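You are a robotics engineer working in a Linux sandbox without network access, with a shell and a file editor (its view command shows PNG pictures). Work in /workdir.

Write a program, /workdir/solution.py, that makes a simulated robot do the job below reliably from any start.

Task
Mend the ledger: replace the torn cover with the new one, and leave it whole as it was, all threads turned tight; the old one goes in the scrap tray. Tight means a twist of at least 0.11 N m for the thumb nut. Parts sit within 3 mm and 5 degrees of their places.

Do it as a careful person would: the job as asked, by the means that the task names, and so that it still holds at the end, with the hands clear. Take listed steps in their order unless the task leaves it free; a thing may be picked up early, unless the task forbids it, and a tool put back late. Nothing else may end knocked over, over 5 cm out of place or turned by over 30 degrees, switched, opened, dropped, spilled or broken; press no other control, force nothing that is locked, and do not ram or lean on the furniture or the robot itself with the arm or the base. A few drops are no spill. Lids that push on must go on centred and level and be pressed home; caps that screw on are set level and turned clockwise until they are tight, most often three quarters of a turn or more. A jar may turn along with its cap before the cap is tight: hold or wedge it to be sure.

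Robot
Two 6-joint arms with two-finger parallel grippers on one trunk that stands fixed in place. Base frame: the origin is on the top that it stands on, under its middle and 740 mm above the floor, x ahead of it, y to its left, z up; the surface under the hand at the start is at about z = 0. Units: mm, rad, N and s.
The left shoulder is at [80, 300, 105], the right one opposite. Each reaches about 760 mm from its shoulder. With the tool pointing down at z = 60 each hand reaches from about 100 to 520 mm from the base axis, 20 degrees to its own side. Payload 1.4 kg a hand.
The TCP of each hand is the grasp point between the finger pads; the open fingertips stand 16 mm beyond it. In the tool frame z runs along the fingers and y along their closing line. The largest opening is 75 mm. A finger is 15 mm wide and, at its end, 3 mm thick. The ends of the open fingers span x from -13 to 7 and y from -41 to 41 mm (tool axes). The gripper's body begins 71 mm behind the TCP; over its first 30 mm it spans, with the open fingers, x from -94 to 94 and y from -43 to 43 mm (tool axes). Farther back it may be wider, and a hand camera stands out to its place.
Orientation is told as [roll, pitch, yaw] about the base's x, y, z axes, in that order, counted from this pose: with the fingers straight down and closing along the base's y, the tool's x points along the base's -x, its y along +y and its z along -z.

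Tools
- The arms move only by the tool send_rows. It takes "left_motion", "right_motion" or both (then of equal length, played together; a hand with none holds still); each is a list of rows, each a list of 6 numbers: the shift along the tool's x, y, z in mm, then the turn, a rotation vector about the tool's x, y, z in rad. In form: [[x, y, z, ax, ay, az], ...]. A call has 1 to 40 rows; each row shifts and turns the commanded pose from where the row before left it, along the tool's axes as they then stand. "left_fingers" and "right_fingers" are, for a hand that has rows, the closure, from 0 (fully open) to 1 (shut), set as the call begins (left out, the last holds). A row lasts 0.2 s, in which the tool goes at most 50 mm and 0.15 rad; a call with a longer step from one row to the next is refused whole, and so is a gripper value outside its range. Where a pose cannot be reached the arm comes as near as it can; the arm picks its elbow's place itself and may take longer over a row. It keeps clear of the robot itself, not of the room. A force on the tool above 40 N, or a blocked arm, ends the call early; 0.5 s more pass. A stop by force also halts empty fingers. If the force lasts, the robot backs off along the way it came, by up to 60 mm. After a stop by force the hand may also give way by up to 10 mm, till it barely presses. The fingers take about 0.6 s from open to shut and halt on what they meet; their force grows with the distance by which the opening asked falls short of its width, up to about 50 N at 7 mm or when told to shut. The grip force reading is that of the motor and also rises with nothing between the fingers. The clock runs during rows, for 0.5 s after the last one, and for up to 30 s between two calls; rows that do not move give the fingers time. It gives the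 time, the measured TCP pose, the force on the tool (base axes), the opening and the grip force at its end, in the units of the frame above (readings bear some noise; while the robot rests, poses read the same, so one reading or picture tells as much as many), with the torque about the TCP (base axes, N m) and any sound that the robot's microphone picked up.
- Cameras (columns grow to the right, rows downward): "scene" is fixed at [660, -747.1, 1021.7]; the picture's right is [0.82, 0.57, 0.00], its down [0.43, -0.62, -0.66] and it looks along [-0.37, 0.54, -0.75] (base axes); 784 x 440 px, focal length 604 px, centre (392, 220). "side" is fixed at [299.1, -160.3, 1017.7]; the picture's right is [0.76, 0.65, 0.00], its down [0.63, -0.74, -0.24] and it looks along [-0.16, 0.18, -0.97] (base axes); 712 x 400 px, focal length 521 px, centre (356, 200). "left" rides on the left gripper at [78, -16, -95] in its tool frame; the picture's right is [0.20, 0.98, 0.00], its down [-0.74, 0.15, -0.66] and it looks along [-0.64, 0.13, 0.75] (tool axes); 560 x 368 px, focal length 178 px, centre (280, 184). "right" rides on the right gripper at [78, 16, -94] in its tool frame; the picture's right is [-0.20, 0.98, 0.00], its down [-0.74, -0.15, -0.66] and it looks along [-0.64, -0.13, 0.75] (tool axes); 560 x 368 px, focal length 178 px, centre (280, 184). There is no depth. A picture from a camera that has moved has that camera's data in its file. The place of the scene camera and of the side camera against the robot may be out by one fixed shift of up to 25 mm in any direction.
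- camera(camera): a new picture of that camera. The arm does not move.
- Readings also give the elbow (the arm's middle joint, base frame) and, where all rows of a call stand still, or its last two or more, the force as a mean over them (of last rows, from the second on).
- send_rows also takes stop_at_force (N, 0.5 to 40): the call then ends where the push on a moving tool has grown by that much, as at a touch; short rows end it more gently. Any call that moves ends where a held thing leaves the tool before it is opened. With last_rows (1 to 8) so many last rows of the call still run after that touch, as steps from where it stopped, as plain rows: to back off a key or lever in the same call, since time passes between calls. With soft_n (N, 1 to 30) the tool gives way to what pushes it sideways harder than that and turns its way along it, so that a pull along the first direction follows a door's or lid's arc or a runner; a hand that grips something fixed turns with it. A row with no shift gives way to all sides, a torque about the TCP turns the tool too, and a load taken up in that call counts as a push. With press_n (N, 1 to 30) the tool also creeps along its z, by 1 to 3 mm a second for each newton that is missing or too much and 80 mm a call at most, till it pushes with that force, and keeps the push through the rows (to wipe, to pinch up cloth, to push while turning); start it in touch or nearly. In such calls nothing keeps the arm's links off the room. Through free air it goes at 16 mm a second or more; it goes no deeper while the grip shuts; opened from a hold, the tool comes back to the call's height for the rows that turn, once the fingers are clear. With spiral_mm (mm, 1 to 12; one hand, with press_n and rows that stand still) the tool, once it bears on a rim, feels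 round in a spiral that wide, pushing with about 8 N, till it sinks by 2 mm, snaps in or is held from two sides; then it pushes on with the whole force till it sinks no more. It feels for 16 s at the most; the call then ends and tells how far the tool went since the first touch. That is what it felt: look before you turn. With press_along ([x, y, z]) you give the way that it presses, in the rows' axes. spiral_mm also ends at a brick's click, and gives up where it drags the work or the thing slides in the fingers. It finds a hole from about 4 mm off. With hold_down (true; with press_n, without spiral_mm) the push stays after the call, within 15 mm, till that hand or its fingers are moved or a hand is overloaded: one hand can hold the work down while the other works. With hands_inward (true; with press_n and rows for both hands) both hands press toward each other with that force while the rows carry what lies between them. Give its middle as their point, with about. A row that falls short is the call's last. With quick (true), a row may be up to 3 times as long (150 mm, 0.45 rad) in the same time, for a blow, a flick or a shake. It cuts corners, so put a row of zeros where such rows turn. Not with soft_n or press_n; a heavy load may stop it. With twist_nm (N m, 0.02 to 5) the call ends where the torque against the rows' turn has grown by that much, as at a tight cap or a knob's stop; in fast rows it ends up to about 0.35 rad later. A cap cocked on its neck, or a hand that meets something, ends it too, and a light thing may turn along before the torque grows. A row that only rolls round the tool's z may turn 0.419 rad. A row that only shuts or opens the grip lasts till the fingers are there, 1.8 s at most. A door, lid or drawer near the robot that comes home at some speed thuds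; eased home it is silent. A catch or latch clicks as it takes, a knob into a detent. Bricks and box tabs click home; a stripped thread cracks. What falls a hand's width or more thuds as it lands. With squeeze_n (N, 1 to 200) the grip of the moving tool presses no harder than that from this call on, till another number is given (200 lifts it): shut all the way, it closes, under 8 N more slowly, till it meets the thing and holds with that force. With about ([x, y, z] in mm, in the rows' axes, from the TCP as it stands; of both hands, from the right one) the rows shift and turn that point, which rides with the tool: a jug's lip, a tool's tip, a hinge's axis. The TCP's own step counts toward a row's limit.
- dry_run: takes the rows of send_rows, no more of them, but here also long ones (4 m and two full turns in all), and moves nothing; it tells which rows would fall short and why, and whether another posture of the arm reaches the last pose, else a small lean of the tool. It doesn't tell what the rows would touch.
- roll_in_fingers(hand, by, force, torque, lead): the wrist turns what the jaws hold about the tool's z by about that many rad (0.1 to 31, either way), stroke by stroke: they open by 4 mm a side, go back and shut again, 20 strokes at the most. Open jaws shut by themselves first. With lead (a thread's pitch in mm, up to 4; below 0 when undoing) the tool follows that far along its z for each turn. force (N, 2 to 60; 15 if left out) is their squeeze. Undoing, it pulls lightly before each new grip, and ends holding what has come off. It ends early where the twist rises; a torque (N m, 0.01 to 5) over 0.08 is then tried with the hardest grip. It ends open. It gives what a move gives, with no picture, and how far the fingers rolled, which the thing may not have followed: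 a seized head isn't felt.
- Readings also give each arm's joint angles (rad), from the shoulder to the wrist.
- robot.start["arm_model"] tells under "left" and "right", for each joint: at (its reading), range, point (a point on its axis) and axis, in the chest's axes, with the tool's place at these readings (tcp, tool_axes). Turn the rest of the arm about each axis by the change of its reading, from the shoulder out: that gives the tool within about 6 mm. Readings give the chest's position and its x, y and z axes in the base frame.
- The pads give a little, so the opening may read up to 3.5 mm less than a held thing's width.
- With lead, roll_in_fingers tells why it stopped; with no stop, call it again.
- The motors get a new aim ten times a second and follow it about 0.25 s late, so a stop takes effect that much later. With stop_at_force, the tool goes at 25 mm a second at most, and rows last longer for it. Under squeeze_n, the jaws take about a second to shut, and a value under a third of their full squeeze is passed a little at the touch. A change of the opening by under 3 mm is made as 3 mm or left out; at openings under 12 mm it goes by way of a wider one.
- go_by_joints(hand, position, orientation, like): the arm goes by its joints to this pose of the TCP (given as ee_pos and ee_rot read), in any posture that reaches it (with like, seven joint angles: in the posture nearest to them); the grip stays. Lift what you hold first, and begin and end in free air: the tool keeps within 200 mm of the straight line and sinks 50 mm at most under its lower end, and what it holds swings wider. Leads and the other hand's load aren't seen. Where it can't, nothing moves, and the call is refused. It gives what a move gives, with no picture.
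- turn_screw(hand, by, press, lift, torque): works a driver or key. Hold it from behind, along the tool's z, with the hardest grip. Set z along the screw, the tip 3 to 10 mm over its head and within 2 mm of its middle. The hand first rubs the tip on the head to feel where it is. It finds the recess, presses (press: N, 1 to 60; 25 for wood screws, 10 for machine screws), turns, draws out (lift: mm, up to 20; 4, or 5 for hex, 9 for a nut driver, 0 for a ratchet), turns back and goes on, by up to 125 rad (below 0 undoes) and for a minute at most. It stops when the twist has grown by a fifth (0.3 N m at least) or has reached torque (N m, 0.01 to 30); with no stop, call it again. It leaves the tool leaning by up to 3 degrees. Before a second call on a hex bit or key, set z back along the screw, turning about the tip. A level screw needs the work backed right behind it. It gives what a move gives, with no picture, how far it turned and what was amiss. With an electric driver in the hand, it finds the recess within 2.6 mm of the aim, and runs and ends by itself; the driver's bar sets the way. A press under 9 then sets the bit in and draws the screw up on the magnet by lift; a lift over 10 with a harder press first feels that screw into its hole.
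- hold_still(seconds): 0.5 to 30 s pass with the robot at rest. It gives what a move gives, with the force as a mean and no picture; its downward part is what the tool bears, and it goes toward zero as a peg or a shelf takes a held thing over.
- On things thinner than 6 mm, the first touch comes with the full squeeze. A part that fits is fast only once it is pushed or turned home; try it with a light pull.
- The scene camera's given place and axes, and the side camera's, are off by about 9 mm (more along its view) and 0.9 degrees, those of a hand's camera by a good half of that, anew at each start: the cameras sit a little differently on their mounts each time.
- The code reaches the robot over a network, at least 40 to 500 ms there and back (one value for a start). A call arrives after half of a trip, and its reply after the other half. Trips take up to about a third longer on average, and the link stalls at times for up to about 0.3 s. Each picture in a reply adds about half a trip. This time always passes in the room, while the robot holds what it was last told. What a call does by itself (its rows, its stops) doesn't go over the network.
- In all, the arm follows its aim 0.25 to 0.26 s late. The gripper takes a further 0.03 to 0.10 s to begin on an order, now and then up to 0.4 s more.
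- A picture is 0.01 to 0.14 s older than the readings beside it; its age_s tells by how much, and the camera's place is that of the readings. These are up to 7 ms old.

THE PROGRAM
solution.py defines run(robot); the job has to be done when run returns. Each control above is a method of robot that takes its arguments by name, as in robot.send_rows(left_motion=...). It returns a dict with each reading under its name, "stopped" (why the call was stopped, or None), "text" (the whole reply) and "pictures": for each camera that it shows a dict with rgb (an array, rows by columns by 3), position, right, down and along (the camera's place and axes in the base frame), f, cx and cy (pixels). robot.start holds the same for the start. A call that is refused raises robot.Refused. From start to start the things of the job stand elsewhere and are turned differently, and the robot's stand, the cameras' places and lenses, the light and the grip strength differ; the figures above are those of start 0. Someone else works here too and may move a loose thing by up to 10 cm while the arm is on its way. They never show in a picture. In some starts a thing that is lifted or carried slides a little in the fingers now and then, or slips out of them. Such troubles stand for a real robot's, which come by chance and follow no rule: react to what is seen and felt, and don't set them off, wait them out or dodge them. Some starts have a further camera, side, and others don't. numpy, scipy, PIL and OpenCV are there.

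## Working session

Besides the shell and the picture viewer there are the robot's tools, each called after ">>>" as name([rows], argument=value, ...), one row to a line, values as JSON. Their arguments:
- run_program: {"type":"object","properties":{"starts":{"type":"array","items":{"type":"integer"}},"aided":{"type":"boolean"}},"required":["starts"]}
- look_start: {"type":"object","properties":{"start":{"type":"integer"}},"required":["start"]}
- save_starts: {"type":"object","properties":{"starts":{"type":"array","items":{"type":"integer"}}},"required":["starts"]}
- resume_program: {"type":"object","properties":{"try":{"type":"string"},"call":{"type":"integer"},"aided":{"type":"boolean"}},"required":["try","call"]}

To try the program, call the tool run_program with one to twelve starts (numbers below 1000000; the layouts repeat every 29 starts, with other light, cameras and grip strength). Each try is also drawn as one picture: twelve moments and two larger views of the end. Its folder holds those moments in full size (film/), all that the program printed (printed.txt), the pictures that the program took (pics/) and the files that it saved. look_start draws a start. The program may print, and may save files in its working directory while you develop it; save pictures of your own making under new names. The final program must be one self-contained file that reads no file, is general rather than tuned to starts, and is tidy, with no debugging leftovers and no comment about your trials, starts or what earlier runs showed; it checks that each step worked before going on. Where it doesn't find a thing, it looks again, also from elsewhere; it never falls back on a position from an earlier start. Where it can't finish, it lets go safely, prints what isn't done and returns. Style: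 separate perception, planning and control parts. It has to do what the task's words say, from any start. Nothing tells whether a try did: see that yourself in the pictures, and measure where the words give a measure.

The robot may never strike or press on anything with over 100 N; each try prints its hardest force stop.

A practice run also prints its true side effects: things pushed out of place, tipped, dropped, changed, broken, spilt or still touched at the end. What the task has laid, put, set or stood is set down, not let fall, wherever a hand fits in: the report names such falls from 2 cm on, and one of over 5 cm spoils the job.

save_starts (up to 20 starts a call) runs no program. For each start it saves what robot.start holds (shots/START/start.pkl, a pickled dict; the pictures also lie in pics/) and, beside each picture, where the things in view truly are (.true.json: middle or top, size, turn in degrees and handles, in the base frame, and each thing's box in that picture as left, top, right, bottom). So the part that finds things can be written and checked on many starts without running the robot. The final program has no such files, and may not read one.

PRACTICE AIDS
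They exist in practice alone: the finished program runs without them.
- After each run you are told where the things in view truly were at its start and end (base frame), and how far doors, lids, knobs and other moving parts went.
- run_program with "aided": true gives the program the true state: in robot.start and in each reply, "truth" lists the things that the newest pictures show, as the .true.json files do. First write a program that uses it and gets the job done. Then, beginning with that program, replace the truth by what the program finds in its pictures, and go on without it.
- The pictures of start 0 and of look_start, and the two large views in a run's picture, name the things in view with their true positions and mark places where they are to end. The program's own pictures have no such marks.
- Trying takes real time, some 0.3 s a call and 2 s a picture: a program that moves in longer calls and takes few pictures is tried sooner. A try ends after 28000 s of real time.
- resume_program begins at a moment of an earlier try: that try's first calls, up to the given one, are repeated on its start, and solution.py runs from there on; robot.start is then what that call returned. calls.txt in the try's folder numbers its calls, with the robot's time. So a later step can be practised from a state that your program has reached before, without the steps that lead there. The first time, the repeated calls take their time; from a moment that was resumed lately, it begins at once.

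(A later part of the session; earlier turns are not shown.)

```bash
cd /workdir && cat src/i_control.py
```

```text
# =====================================================================================
# Control
# =====================================================================================

class Trouble(Exception):
    """A step did not work; whoever catches this may look again and try anew."""


class Arm:
    """Moves one arm by true poses, and keeps what its readings tell."""

    BACKLASH = np.radians([0.12, 0.03, 0.0, 0.0, 0.045, 0.05])

    def __init__(self, robot, side, world):
        self.robot, self.side, self.world, self.calibration = robot, side, world, world.calibration
        self.chain, self.reach = self.calibration.chains[side], Reach(side, self.calibration)
        self.command = read_pose(robot.start, side)
        self.stated_mount = inverse(self.command) @ Picture(robot.start["pictures"][side]).pose
        self.motors = self.chain.solve(self.command, self.chain.zero)
        self.slack, self.trim = np.zeros(6), np.zeros(6)
        self.held = None
        self.hold = self.first_hold = None      # the held thing in the tool's axes: now, and as taken
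        self.is_parked, self.was_stopped = False, False
        self.note(robot.start)

    def note_pose(self, read, guess):
        motors = self.chain.solve(read, guess)
        if motors is not None:
            self.slack = np.clip(self.slack + motors - self.motors, -self.BACKLASH, self.BACKLASH)
            self.motors = motors
        self.read, self.angles = read, self.motors - self.slack

    def note(self, reply):
        self.joints = list(reply[self.side + "_joint angles"])
        self.note_pose(read_pose(reply, self.side), np.array(self.joints)[Chain.JOINTS])
        self.opening = reply[self.side + "_gripper_width"]
        self.force = np.array(reply.get(self.side + "_mean force", reply[self.side + "_contact_force"]))
        self.moment = np.array(reply[self.side + "_moment"])

    @property
    def pose(self):
        return self.calibration.tool(self.side, self.angles)

    def view(self):
        data = self.robot.camera(camera=self.side)["pictures"][self.side]
        self.note_pose(Picture(data).pose @ inverse(self.stated_mount), self.motors)
        return View(data, self.side, self.angles, self.opening, self.calibration)

    def command_for(self, pose):
        angles = self.calibration.angles(self.side, pose)
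        if angles is None:
            raise Trouble(f"the {self.side} arm does not reach {pose[:3, 3].round()}")
        return self.chain.forward(np.clip(angles + self.trim, *(self.chain.limits + (0.004, -0.004)).T))

    def send(self, commands, stride=25.0, wait=0, rest=0, opening=None, **options):
        """Plays rows through these commanded poses; tells whether something stopped them."""
        poses, pace = [self.command] * (wait + 1), 0.36 if options.get("quick") else 0.145
        for command in commands:
            first, step = poses[-1], twist_of(inverse(poses[-1]) @ command)
            count = int(max(np.linalg.norm(step[:3]) / stride, np.linalg.norm(step[3:]) / pace)) + 1
            poses += [blend(first, command, (k + 1) / count) for k in range(count)]
        poses += [poses[-1]] * rest
        if opening is not None:
            options[self.side + "_fingers"] = float(1 - opening / FULL_OPENING)
        self.is_parked = False
        return any(self.play(poses[first:first + 40], options) for first in range(1, len(poses), 40))

    def play(self, poses, options):
        """One call. The robot rounds each row, so the next one makes up for that."""
        rows, commands = [], [self.command]
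        for pose in poses:
            step = twist_of(inverse(commands[-1]) @ pose)
            rows.append(step[:3].round(1).tolist() + step[3:].round(3).tolist())
            commands.append(commands[-1] @ make_pose(rows[-1][:3], rows[-1][3:]))
        try:
            reply = self.robot.send_rows(**{self.side + "_motion": rows}, **options)
        except self.robot.Refused as refusal:
            raise Trouble(f"a move of the {self.side} arm was refused: {refusal}") from None
        self.note(reply)
        self.command = self.where_stopped(commands, reply["stopped"]) if reply["stopped"] else commands[-1]
        self.was_stopped |= bool(reply["stopped"])
        if self.held is not None and (self.opening < 8 or "left the tool" in str(reply["stopped"])):
            raise Trouble(f"the {self.let_go(astray=True).name} slipped from the {self.side} hand")
        return bool(reply["stopped"])

    def where_stopped(self, poses, reason):
        """A stop leaves the command at the tool, or on the rows' line as far as the tool got."""
        def miss(pose):
            return np.linalg.norm(twist_of(inverse(pose) @ self.read) * (1, 1, 1, 100, 100, 100))

        if "line" not in reason:
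            return self.read.copy()
        return min((blend(a, b, share) for a, b in zip(poses, poses[1:])
                    for share in np.linspace(0, 1, 6)), key=miss)

    def follow(self, poses, **options):
        return self.send([self.command_for(pose) for pose in poses], **options)

    def glide(self, poses, **options):
        """Follows poses through free air and comes to rest."""
        was_stopped = self.follow(poses, rest=2, **options)
        lag = twist_of(inverse(self.command) @ self.read)
        if was_stopped or np.linalg.norm(lag[:3]) > 32 or np.linalg.norm(lag[3:]) > 0.17:
            self.command, self.trim = self.read.copy(), np.zeros(6)
            raise Trouble(f"the {self.side} arm did not get where it was sent")

    def reset_command(self):
        """In free air: makes the read pose the commanded one, whatever stops have made of that."""
        turn = Rotation.from_matrix((self.read @ POINT_DOWN)[:3, :3]).as_euler("xyz")
        try:
            reply = self.robot.go_by_joints(hand=self.side, position=self.read[:3, 3].tolist(),
                                            orientation=turn.tolist(), like=self.joints)
        except self.robot.Refused:
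            return
        self.command, self.trim, self.was_stopped = self.read.copy(), np.zeros(6), False
        self.note(reply)

    def miss(self, pose):
        return twist_of(inverse(pose) @ self.pose)

    def settle(self, pose, tolerance=0.7, tries=5):
        """Trims the command till the tool rests at the pose, for the joints lag behind it."""
        for _ in range(tries):
            miss = self.miss(pose)
            if np.linalg.norm(miss[:3]) < tolerance and np.linalg.norm(miss[3:]) < tolerance / 90:
                break
            commanded = self.chain.solve(self.command, self.motors)
            self.trim = np.clip(commanded - self.angles, -0.06, 0.06)
            self.follow([pose], stride=3, rest=1)
            if np.linalg.norm(self.force) > 12 and distance(pose, self.pose) > 5:
                self.trim = np.zeros(6)
                raise Trouble(f"something is in the way of the {self.side} hand")

    def shut(self, squeeze):
        """Shuts the fingers; tells whether they met something as wide as a nut or a cover's bar."""
        self.send([], rest=6, opening=0, squeeze_n=squeeze)
        return 9 < self.opening < 30

    def open(self, opening):
        self.send([], rest=4, opening=opening)

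    def take(self, thing, hold):
        self.held, self.hold, self.first_hold = thing, hold, hold
        thing.pose, thing.landmark, thing.astray = None, None, False

    def check_hold(self):
        """Looks how the held thing sits in the hand; gives the view with the thing masked."""
        view = self.view()
        guess = self.first_hold if self.held in self.world.nuts else self.hold
        seen = self.world.sight_held(view, self.held, guess)
        if seen is not None:
            self.hold = seen
        return view

    def let_go(self, astray=False):
        """Books the held thing as lying where it is now."""
        thing, self.held = self.held, None
        thing.pose, thing.astray = self.pose @ self.hold, astray
        return thing

    def feel(self, pose, force, stride=2.0):
        """Goes slowly toward a pose; tells whether it met something on the way."""
        return self.follow([pose], stride=stride, stop_at_force=force)


class NutTurner:
    """One hand that turns the nut on one post, stroke by stroke, and keeps count of its height."""

    SQUEEZE, HARDEST = 40, 200
    GUARD = 0.11                # a stroke ends where the twist grows by so many N m
    AIM, PROOF = 0.20, 0.15     # N m beyond the friction: what is tried for, and what counts as tight

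    def __init__(self, arm, post, sweep):
        self.arm, self.world, self.post, self.sweep = arm, arm.world, post, sweep
        self.most_strokes = int(2 * (NUT_FREE - NUT_SEAT) / THREAD_LEAD / (sweep.high - sweep.low))
        self.frictions = []     # the twists read at the ends of free clockwise strokes
        self.droop = 0.0        # how far under its command the tool comes to rest

    @property
    def height(self):
        height = self.world.nut_heights[self.post]
        return NUT_FREE if height is None else height

    @property
    def yaw(self):
        middle = (self.sweep.low + self.sweep.high) / 2
        return middle + wrap(tool_yaw(self.arm.pose) - middle)

    def grip(self, yaw, lift=0.0):
        """The tool's pose with the nut between the fingers, whose tips stay clear of the cover's bar."""
        x, y, _ = self.world.post_place(self.post)
        if self.arm.held:
            return down_pose((x, y, self.height + lift), yaw) @ make_pose(-self.arm.hold[:3, 3])
        return down_pose((x, y, max(self.height, NUT_SEAT + 2.5) + NUT_GRIP + lift), yaw)

    def note_height(self, height):
        self.world.note_nut(self.post, float(np.clip(height, NUT_SEAT, NUT_FREE)))

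    def yaws_to(self, yaw, pace):
        return np.linspace(self.yaw, yaw, int(abs(yaw - self.yaw) / pace) + 2)[1:]

    def check_centred(self):
        if np.linalg.norm(self.arm.miss(self.grip(self.yaw))[:2]) > 7:
            raise Trouble("the hand was pushed off the nut's middle")

    def swing(self, yaw):
        """Opens the fingers and takes them round the nut to this yaw, a little above their grip."""
        poses = [self.grip(step, self.droop + 4) for step in (self.yaw, *self.yaws_to(yaw, 0.34))]
        self.arm.glide(poses + [self.grip(yaw, self.droop)], quick=True,
                       wait=2 if self.arm.opening < 35 else 0, opening=NUT_OPENING)
        self.check_centred()

    def look(self):
        """Finds the ledger anew, for it creeps; gives the nut's height as seen, which corrects the count."""
        if abs(self.yaw - self.sweep.view) > 0.3 or self.arm.opening < 35:
            self.swing(self.sweep.view)
        view = self.arm.view()
        if not self.world.sight(view, self.world.cover):
            raise Trouble("the ledger is not where it was")
        seen = self.world.sight_nut_on_post(view, self.post)
        if seen is not None and abs(seen - self.height) > 2.5:
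            self.note_height((seen + self.height) / 2)
        return seen

    def turn(self, yaw, press=0.0, is_guarded=True):
        """Grips the nut and turns it toward this yaw; tells whether a rising twist ended that."""
        arm, first = self.arm, self.yaw
        poses = [self.grip(step, (step - first) * THREAD_LEAD + self.droop - press)
                 for step in self.yaws_to(yaw, 0.14)]
        force = dict(squeeze_n=self.HARDEST)
        if is_guarded:
            force = dict(squeeze_n=self.SQUEEZE, twist_nm=self.GUARD)
        was_stopped = arm.follow(poses, wait=5 if arm.opening > 30 else 0, rest=1, opening=0, **force)
        self.world.cover.landmark = None
        if not 19 < arm.opening < 28:
            raise Trouble("the fingers lost the nut")
        self.check_centred()
        rise = (self.yaw - first) * THREAD_LEAD
        if arm.held is None:
            self.droop = float(np.clip(self.droop + 0.6 * arm.miss(self.grip(self.yaw, rise))[2], -3, 5))
        self.note_height(self.height + rise)
        return was_stopped

    def comes_up(self):
        """Pulls lightly at the gripped nut; tells whether it came off its post."""
        arm, base, start = self.arm, self.arm.command, self.arm.pose[2, 3]
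        for lift in range(5, 24, 3):
            arm.send([shift(z=lift) @ base], stride=2.5, rest=3)
            rise = arm.pose[2, 3] - start
            if arm.force[2] < (-3.5 if rise < 2.5 else -6):
                break
            if rise > 5:
                return True
        arm.send([base], stride=3)
        return False

    def undo(self):
        """Turns the nut off its thread, and ends with it lifted in the fingers."""
        is_tight = self.height < NUT_FREE - 0.2
        for count in range(self.most_strokes):
            if count % 3 == 2:
                self.look()
            self.swing(self.sweep.low)
            is_stuck = self.turn(self.sweep.high, is_guarded=not is_tight)
            is_tight = is_stuck and self.height < NUT_SEAT + 3
            underside = np.clip(self.arm.pose[2, 3] - self.height, NUT_GRIP - 3, NUT_GRIP + 3)
            if (self.height > NUT_FREE - 1 or is_stuck and not is_tight) and self.comes_up():
                self.world.note_nut(self.post, None)
                self.arm.take(self.world.nuts[self.post], shift(z=underside) @ POINT_DOWN)
                return
        raise Trouble("the nut does not come off")

    def start_thread(self, attempt):
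        """Rubs the held nut onto its post, wider at each attempt, and gives it a stroke; tells if it took."""
        arm, high = self.arm, self.sweep.high
        arm.glide([self.grip(step, 15) for step in self.yaws_to(high, 0.14)] + [self.grip(high, 7)], stride=4)
        self.world.sight(arm.check_hold(), self.world.cover)
        arm.settle(self.grip(high, 3), 0.4, 8)
        arm.follow([self.grip(high, -3)], stride=1, rest=1)
        strokes = rubbing_strokes(attempt) * min(0.7 + 0.2 * attempt, 1.1)
        arm.follow([shift(x, y) @ self.grip(high, -3) for x, y, _ in strokes], stride=2, rest=1)
        arm.trim = np.zeros(6)
        self.turn(self.sweep.low, press=3)
        arm.follow([self.grip(self.yaw)], stride=2)
        if self.comes_up():
            self.world.note_nut(self.post, None)
            return False
        arm.held = None
        return True

    def tighten(self):
        """Turns the nut down till it bears the twist; tells whether that is on its seat."""
        for count in range(self.most_strokes):
            if count % 3 == 2:
                self.look()
            self.swing(self.sweep.high)
            if not self.turn(self.sweep.low + 0.3):
                self.frictions.append(self.arm.moment[2])
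            elif self.wind_up() > self.PROOF:
                seen = self.look()
                return (self.height if seen is None else seen) < NUT_SEAT + 3.8
        raise Trouble("the nut does not get tight")

    def wind_up(self):
        """Turns on in small steps with the hardest grip; gives the twist that the nut has borne."""
        friction = max(0.02, np.median(self.frictions or [0.04]))
        self.arm.shut(self.HARDEST)
        twists, borne = [], 0.0
        while borne < self.AIM and len(twists) < 14 and self.yaw > self.sweep.low:
            self.arm.send([self.arm.command @ flat_pose(0, 0, 0, 0.025)], rest=2)
            twists.append(self.arm.moment[2] - friction)
            if len(twists) >= 3:
                borne = max(borne, np.median(twists[-3:]))
        return float(borne)
```

```bash
cd /workdir && cat src/h_planning.py
```

```text
# =====================================================================================
# Planning
# =====================================================================================

HOVER = 82.0                # a TCP height at which the fingers pass over all things of the job
CLEARANCE = 11.0            # between a carried thing and what is under it
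CARRY_LIMIT = 80.0          # nothing is carried higher
NUT_GRIP = FINGER_REACH + 1.5   # the TCP over a gripped nut's underside
NUT_OPENING, BAR_OPENING = 40.0, 46.0
TIP_FROM_FACE, TIP_FROM_SIDE = 1.25, 0.8    # so far a nut is turned before it falls on by itself
BAR_GRIPS = [down_pose((BAR_MIDDLE, 0, BOARD_HEIGHT + FINGER_REACH + 0.5), yaw)
             for yaw in (-np.pi / 2, np.pi / 2)]


class Reach:
    """What one arm can do, by its joints' limits and by what stands round its foot.

    Its ease at a pose is the way left to the nearest limit in rad; 200 mm of room count as one rad.
    """

    RADIUS = 535.0                              # from its foot, with the fingers down
    ELBOW_LIMIT, HAND_LIMIT = -65.0, -10.0      # the least x of each
    BODY = np.array([(x, y * way, -68) for x, y in ((-94, 22), (-20, 47), (20, 47)) for way in (1, -1)])
    TIPS = np.array([(0, 27, FINGER_REACH), (0, -27, FINGER_REACH)])
    STRICT, LENIENT = 0.015, -0.025             # the least ease in plans, and in carrying them out

    def __init__(self, side, calibration):
        self.side, self.calibration, self.chain = side, calibration, calibration.chains[side]
        self.outward = 1 if side == "left" else -1
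        self.body = np.vstack([self.BODY, (94, -16 * self.outward, -68)])      # with its camera

    @property
    def home(self):
        return self.around(0.25, 230, 162)

    def room(self, angles):
        """How much nearer the arm may come to the pole, to its own foot or to the wall."""
        def gap(points, half):
            return np.linalg.norm(np.maximum(np.abs(points) - half, 0), axis=-1).min()

        tool, _, points = self.chain.links(angles)
        elbow, wrist = points[2], points[4]
        body, tips = (apply(tool, part) - self.chain.foot for part in (self.body, self.TIPS))
        to_pole = (gap(inverse(tool)[:2, :2] @ -tool[:2, 3], (94, 35)) - 22, gap(wrist[:2], 0) - 92,
                   gap(elbow[:2] + np.outer((0.3, 0.5, 0.7, 0.85), (wrist - elbow)[:2]), 0) - 50)
        to_foot = gap(body, (0, 0, 84)) - 73, gap(tips, (*PLATE_HALF, 20)) - 26
        to_wall = elbow[0] - self.ELBOW_LIMIT, (tool[0, 3] - self.HAND_LIMIT) / 4
        return min(to_pole + to_foot + to_wall)

    def ease_of(self, angles):
        return -1.0 if angles is None else min(self.chain.margin(angles), self.room(angles) / 200)

    def ease(self, *poses):
        return min(self.ease_of(self.calibration.angles(self.side, pose)) for pose in poses)

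    def angles(self, pose, least_ease=STRICT):
        angles = self.calibration.angles(self.side, pose)
        return angles if self.ease_of(angles) > least_ease else None

    def turn_between(self, first, last):
        """How far the hand turns, within its wrist's range, from one pose to the other; or None."""
        ends = [self.calibration.angles(self.side, pose) for pose in (first, last)]
        if any(angles is None for angles in ends):
            return None
        turn = (ends[1] - ends[0])[[0, 5]] @ np.sign(self.chain.axes[[0, 5], 2])
        return turn + wrap(tool_yaw(last) - tool_yaw(first) - turn)

    def bearing(self, point):
        return float(np.arctan2(point[1] - self.chain.foot[1], point[0] - self.chain.foot[0]))

    def around(self, swing, radius, z, roll=0.0):
        """A tool pose by the arm's own frame, whatever the calibration: swing counts outward."""
        swing *= self.outward
        pose = down_pose(self.chain.foot + radius * heading(swing) + (0, 0, z), swing + roll)
        return self.calibration.tool(self.side, self.chain.solve(pose))


def survey_poses(reach):
    """High poses from which the hand's camera sees all of this arm's side of the table."""
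    stops = ((0.0, 300, 0.0), (-0.6, 300, 0.0), (-1.0, 290, 0.0), (-1.05, 270, 1.3), (-0.3, 190, 0.0))
    for swing, radius, roll in stops:
        yield reach.around(swing, radius, 158, roll * reach.outward)


def viewing_poses(reach, point, terrain):
    """Varied poses from which the hand's camera looks down on a point, as near to it as can be."""
    bearing, hand = reach.bearing(point), hand_points(FULL_OPENING)
    for roll, z in ((0.0, 135), (1.4, 105), (0.6, 150), (-1.4, 95), (-0.6, 125)):
        for short in (0, 30, 60, 90, 120, 160):
            place = point * (1, 1, 0) + 30 * heading(bearing + roll) - short * heading(bearing)
            pose = down_pose(place + (0, 0, z), bearing + roll)
            if terrain.headroom(apply(pose, hand)) > 12 and reach.angles(pose, 0.03) is not None:
                yield pose
                break


def joint_path(reach, first, last):
    """Tool poses along the straight way of the joints, none lower than its lower end."""
    count = int(np.ceil(max(np.abs(last - first).max() / 0.07, 1)))
    poses = [reach.calibration.tool(reach.side, first + (last - first) * k / count)
             for k in range(count + 1)]
    floor = min(poses[0][2, 3], poses[-1][2, 3])
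    return [shift(z=max(0, floor - pose[2, 3])) @ pose for pose in poses[1:]]


def route(reach, start_angles, goal, terrain, opening):
    """A way for the empty hand to the goal: straight if that is clear, else over the top; or None."""
    def is_clear(pose):
        angles = reach.calibration.angles(reach.side, pose)
        return (angles is not None and reach.chain.margin(angles) > -0.1 and reach.room(angles) > -10
                and terrain.headroom(apply(pose, points)) > 4)

    goal_angles = reach.angles(goal, reach.LENIENT)
    if goal_angles is None:
        return None
    ends = [reach.calibration.tool(reach.side, start_angles), goal]
    points = hand_points(opening)
    for detour, z in itertools.product(([], [reach.angles(reach.home)]), (0, HOVER + 15, 125, 150)):
        stops = [start_angles, highest_over(reach, ends[0], z), *detour, highest_over(reach, goal, z),
                 goal_angles]
        stops = [stop for stop in stops if stop is not None]
        poses = [pose for pair in zip(stops, stops[1:]) for pose in joint_path(reach, *pair)]
        between = [pose for pose in poses if all(np.hypot(*(pose - end)[:2, 3]) > 12 for end in ends)]
        if all(map(is_clear, between)):
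            return poses
    return None


def highest_over(reach, pose, z):
    """Joint angles with the tool raised toward this height as far as it goes, or None."""
    for height in np.arange(z, pose[2, 3], -6):
        angles = reach.angles(shift(z=height - pose[2, 3]) @ pose, 0)
        if angles is not None:
            return angles
    return None


def hover_over(reach, grip):
    """The pose from which the hand comes down to a grip."""
    angles = highest_over(reach, shift(z=24) @ grip, HOVER)
    return shift(z=24) @ grip if angles is None else reach.calibration.tool(reach.side, angles)


def can_get_to(reach, grip, terrain):
    return route(reach, reach.angles(reach.home), hover_over(reach, grip), terrain, FULL_OPENING) is not None


def carry_path(reach, thing, hold, start, goal, terrain, least_ease=Reach.STRICT):
    """Tool poses that take a held thing low over the table from above start to above goal, or None."""
    under, hand, grip = thing.underside(), hand_points(30), inverse(hold)
    terrain = terrain.cleared([apply(end, under) for end in (start, goal)], CARRY_LIMIT - CLEARANCE)
    turn = reach.turn_between(start @ grip, goal @ grip)
    for flats in [] if turn is None else level_ways(start, goal, turn):
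        heights = np.array([CLEARANCE - terrain.headroom(apply(flat, under)) for flat in flats])
        if heights.max() > CARRY_LIMIT:
            continue
        heights = np.maximum(heights, [2 - terrain.headroom(apply(flat @ grip, hand)) for flat in flats])
        heights[[0, -1]] = np.maximum(heights[[0, -1]], (start[2, 3], goal[2, 3]))
        heights = ndimage.maximum_filter1d(heights, 3)
        poses = [shift(z=z) @ flat @ grip for z, flat in zip(heights, flats)]
        if is_smooth(reach, poses, least_ease):
            return poses
    return None


def level_ways(start, goal, turn):
    """Rows of poses from start to goal, short ones first: each by one point, turning all along or there."""
    first, last = start[:2, 3], goal[:2, 3]
    sidesteps = ((0, 0), (45, 0), (90, 0), (-45, 0), (0, 60), (0, -60))
    points = [point + step for point in ((first + last) / 2, first, last) for step in sidesteps]
    legs = [np.linalg.norm([point - first, last - point], axis=1) + 1 for point in points]
    for point, (before, after) in sorted(zip(points, legs), key=lambda way: round(way[1].sum())):
        for shares in ([before / (before + after)] * 2, [0, 1])[:2 if abs(turn) > 0.1 else 1]:
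            keys = np.c_[[first, point, point, last], yaw_of(start) + turn * np.r_[0, shares, 1]]
            marks = np.r_[0, np.linalg.norm(np.diff(keys, axis=0) * (1, 1, 150), axis=1).cumsum()]
            steps = np.linspace(0, marks[-1], int(marks[-1] / 12) + 3)
            rows = np.array([np.interp(steps, marks, column) for column in keys.T]).T
            yield [flat_pose(x, y, 0, yaw) for x, y, yaw in rows]


def is_smooth(reach, poses, least_ease):
    """Whether the arm can pass through these poses without a joint meeting its limit."""
    last = None
    for pose in poses:
        angles = reach.angles(pose, least_ease)
        if angles is None or (last is not None and np.abs(angles - last).max() > 1):
            return False
        last = angles
    return True


def peek_pose(cover, goal, grip, terrain):
    """Where a held cover leaves the camera a view of the spine's side of its goal."""
    toward_camera = np.sign(grip[1, 0])
    poses = [goal @ shift(-40, along * toward_camera) for along in (12, 0, -12, 25, -25, 45, -45)]
    under, least_headroom = cover.underside(), goal[2, 3] + CLEARANCE - CARRY_LIMIT
    return next((pose for pose in poses if terrain.headroom(apply(pose, under)) > least_headroom), goal)


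def rubbing_strokes(count):
    """The ends (x, y, yaw) of a few strokes across a middle, in other directions at each count."""
    k = 6 * count + np.arange(6)
    angles = k * (np.pi + 0.5) + 0.35 * np.sin(2 * k)
    return np.r_[np.c_[7 * np.cos(angles), 7 * np.sin(angles), 0.02 * np.sin(1.7 * k)], np.zeros((1, 3))]


@dataclass
class Move:
    side: str
    grip: np.ndarray        # the tool in the cover's axes
    goal: np.ndarray
    is_last: bool


def ease_at(reach, grip, pose):
    """The arm's ease in taking up or putting down a thing that has this pose."""
    return min(0.2, reach.ease(pose @ grip, shift(z=30) @ pose @ grip))


def has_room(tool, terrain):
    return terrain.headroom(apply(tool, hand_points(BAR_OPENING))) > -2


def plan_cover_move(reaches, cover, goals, terrain):
    """A move of the cover to one of the goals, or to a place from which a second move gets it there."""
    def peek(goal, grip):
        return peek_pose(cover, goal, grip, terrain)

    def ease_at_goal(reach, grip, goal):
        lifted = flattened(goal, POST_HEIGHT + CLEARANCE + 3)
        return min(0.2, reach.ease(goal @ grip, lifted @ grip, peek(lifted, grip) @ grip))

    def has_path(reach, grip, start, goal):
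        least_ease = min(Reach.STRICT, ease_at(reach, grip, start) - 0.01)
        return carry_path(reach, cover, inverse(grip), start, goal, terrain, least_ease) is not None

    ways = list(itertools.product(reaches, BAR_GRIPS))
    is_low = cover.level < 1 and not cover.astray
    firsts = [(ease_at(*way, cover.pose), way) for way in ways
              if not is_low or has_room(cover.pose @ way[1], terrain)]
    firsts = [(ease, way) for ease, way in firsts
              if ease > Reach.LENIENT and can_get_to(way[0], cover.pose @ way[1], terrain)]
    lasts = [(ease_at_goal(*way, goal), way, goal) for way in ways for goal in goals]
    lasts = [last for last in lasts if last[0] > 0.035]

    direct = [(min(first, last) - 0.02 * abs(wrap(yaw_of(goal) - yaw_of(cover.pose))), way, goal)
              for first, way in firsts for last, other, goal in lasts if other is way]
    for _, (reach, grip), goal in sorted(direct, key=lambda option: -option[0]):
        if has_path(reach, grip, cover.pose, peek(goal, grip)):
            return Move(reach.side, grip, goal, True)

    def is_within_reach(spot):
        bar = apply(spot, (BAR_MIDDLE, 0, 0))
        return all(any(np.linalg.norm(bar - way[0].chain.foot) < Reach.RADIUS for _, way, *_ in choices)
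                   for choices in (firsts, lasts))

    options = []
    for room, spot in [spot for spot in free_spots(cover, terrain) if is_within_reach(spot[1])][:800]:
        eases = {id(way): ease_at(*way, spot) if has_room(spot @ way[1], terrain) else 0
                 for way in {id(option[1]): option[1] for option in firsts + lasts}.values()}
        for (first, way), (last, other, goal) in itertools.product(firsts, lasts):
            ease = min(eases[id(way)], eases[id(other)])
            if ease > 0.05:
                merit = ease + (first + last) / 2 + min(room, 45) / 300 - distance(spot, cover.pose) / 5000
                options.append((merit, way, spot, other, goal))
    for _, way, spot, other, goal in sorted(options, key=lambda option: -option[0])[:150]:
        if has_path(*way, cover.pose, spot) and has_path(*other, spot, peek(goal, other[1])):
            return Move(way[0].side, way[1], spot, False)
    return None


def plan_slide(reaches, cover, terrain):
    """A slide by the fingertips, over bare table, to where a hand can take the cover's bar; or None."""
    def merit(goal):
        way = np.vstack([apply(blend(cover.pose, goal, share), under) for share in (0.3, 0.6, 1)])
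        if terrain.tight().headroom(way) < -PLATE_HEIGHT or not all(map(terrain.is_open, way)):
            return -1
        eases = [ease_at(reach, grip, goal) for reach in reaches for grip in BAR_GRIPS
                 if has_room(goal @ grip, terrain)]
        room = terrain.elbow_room(apply(goal, under))
        return max(eases, default=-1) + min(room, 25) / 250 - distance(goal, cover.pose) / 1500

    if cover.pose[2, 3] > 2.5:
        return None
    under = cover.underside()
    goals = [shift(*length * heading(k * np.pi / 8)) @ flattened(cover.pose, 0)
             for length in (25, 45, 70, 100) for k in range(16)]
    goal = max(goals, key=merit)
    places = [(x, y, BOARD_HEIGHT + FINGER_REACH) for x, y in ((15, 0), (15, 50), (15, -50), (-35, 30))]
    for place, reach, roll in itertools.product(places, reaches, (0, 0.7, -0.7, 1.4, -1.4)):
        grip = down_pose(place, reach.bearing(goal[:3, 3]) + roll - yaw_of(goal))
        if (all(ease_at(reach, grip, end) > Reach.STRICT and has_room(end @ grip, terrain)
                for end in (cover.pose, goal)) and can_get_to(reach, cover.pose @ grip, terrain)):
            return Move(reach.side, grip, goal, False) if merit(goal) > 0 else None
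    return None


def free_spots(cover, terrain, least_room=14):
    """Poses at which the cover lies on bare table, in mixed order, each with the room round it."""
    under, spots = cover.underside(), []
    for x, y in terrain.plan.places[::3, ::3][terrain.room[::3, ::3] > BOOK_HALF[0] + least_room - 4]:
        for yaw in np.radians(range(0, 360, 12)):
            spot = flat_pose(x, y, 0, yaw)
            room = terrain.elbow_room(apply(spot, under))
            if room >= least_room:
                spots.append((room, spot))
    return [spots[k] for k in np.random.default_rng(0).permutation(len(spots))]


@dataclass
class Sweep:
    """The yaws between which a hand can turn a nut, and the yaw with the best view of the cover."""
    side: str
    low: float
    high: float
    view: float


def plan_sweep(reaches, cover, post, terrain):
    """The sweep of the hand that has the most room at this post, or None."""
    centre, points = apply(cover.pose, POSTS[post]), hand_points(40)
    body = points[points[:, 2] < -50]

    def free_yaws(reach):
        def is_free(yaw):
            low, high = (down_pose((*centre[:2], z), yaw) for z in (55, HOVER))
            return reach.ease(low, high) > 0.04 and terrain.headroom(apply(low, body)) > 0

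        yaws = reach.bearing(centre) + np.linspace(-2.0, 2.0, 41)
        runs = [list(run) for free, run in itertools.groupby(yaws, is_free) if free]
        return max(runs, key=len, default=[])

    choices = {reach.side: free_yaws(reach) for reach in reaches}
    side = max(choices, key=lambda side: min(30, len(choices[side])) * (1.35 if side == "left" else 1))
    yaws = choices[side]
    if len(yaws) < 5:
        return None
    view = max(yaws, key=lambda yaw: heading(yaw) @ (centre - cover.pose[:3, 3]))
    return Sweep(side, yaws[0], yaws[-1], view)


def nut_rest(reach, nut, hold, start, terrain, keep_from, suits):
    """A pose on bare table for a held nut: one that suits, is near and roomy, and away from a point."""
    def away_from(point, enough=np.inf):
        return np.minimum(np.linalg.norm(places - point[:2], axis=1), enough)

    places = terrain.plan.places[::2, ::2].reshape(-1, 2)
    room = terrain.room[::2, ::2].ravel()
    from_robot = np.minimum(away_from(np.zeros(2), 190), away_from(reach.chain.foot))
    merit = 4 * np.minimum(room, 60) + 3 * from_robot + away_from(keep_from, 380) - away_from(start[:3, 3])
    for index in np.argsort(-merit):
        tools = nut_grips(reach, shift(*places[index]), terrain, 0.12) if room[index] >= 28 else []
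        tools = (tool for tool in tools if finger_room(tool, terrain) > 9)
        for tool in itertools.islice(tools, None if nut.is_on_side else 1):
            goal = flattened(tool @ hold, 0)
            if suits(goal) and carry_path(reach, nut, hold, start, goal, terrain, Reach.LENIENT):
                return goal
    return None


def nut_grips(reach, pose, terrain, least_ease, is_on_side=False):
    """Tool poses at which the hand can take a nut that has this pose, the best first."""
    foot, hand = pose[:3, 3], hand_points(NUT_OPENING)
    if np.linalg.norm(foot - reach.chain.foot) > Reach.RADIUS:
        return
    yaws = reach.bearing(foot) + np.array(sorted(np.linspace(-2.0, 2.0, 29), key=abs))
    if is_on_side:
        yaws = [yaw_of(pose) + skew + k * np.pi / 2 for skew in (0, 0.15, -0.15, 0.3, -0.3) for k in range(4)]
    for yaw in yaws:
        grip = down_pose(foot + (0, 0, NUT_GRIP), yaw)
        if (terrain.headroom(apply(grip, hand)) > -1
                and reach.ease(grip, shift(z=45 - foot[2] / 2) @ grip) > least_ease):
            yield grip


def finger_room(tool, terrain):
    """How far the fingers round a nut are from the side of anything, even if the arm droops."""
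    hand = hand_points(NUT_OPENING)
    hand[hand[:, 2] < 0, 2] += 4
    return terrain.clearance(apply(tool, hand))


def pitched_grip(centre, yaw, pitch):
    """The tool, pitched about its closing line, with a nut's centre just within the tips of its pads."""
    return down_pose(centre, yaw) @ make_pose(turn=(0, pitch, 0)) @ shift(7, 0, 2 - FINGER_REACH)


def plan_tipping(reach, pose, is_on_side, terrain, least_room):
    """The hand's yaw and its first and last pitch to tip a nut that has this pose; or None.

    A nut that stands on a face is tipped onto its side; one on its side, onto its hole.
    """
    foot = pose[:3, 3]
    if np.linalg.norm(foot - reach.chain.foot) > Reach.RADIUS or terrain.elbow_room(foot) < 20:
        return None
    hand = pitched_hand_points(NUT_OPENING)
    if is_on_side:
        centre, middles = foot + (0, 0, NUT_RADIUS), (0, -0.15, 0.15, -0.3)
        ways = [(yaw_of(pose), TIP_FROM_SIDE), (yaw_of(pose) + np.pi, -TIP_FROM_SIDE)]
    else:
        centre, middles = foot + (0, 0, NUT_HEIGHT / 2), (0, 0.06, -0.06)
        ways = [(reach.bearing(foot) + roll, -TIP_FROM_FACE)
                for roll in sorted(np.linspace(-1.6, 1.6, 17), key=lambda roll: abs(abs(roll) - 1.3))]
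    for middle, (yaw, turn) in itertools.product(middles, ways):
        pitches = middle + turn * np.linspace(-0.5, 0.5, 5)
        poses = [pitched_grip(centre, yaw, pitch) for pitch in pitches]
        if (terrain.headroom(np.vstack([apply(tool, hand) for tool in poses])) > least_room
                and reach.ease(*poses, shift(z=26) @ poses[0]) > least_room / 100):
            return yaw, pitches[0], pitches[-1]
    return None
```

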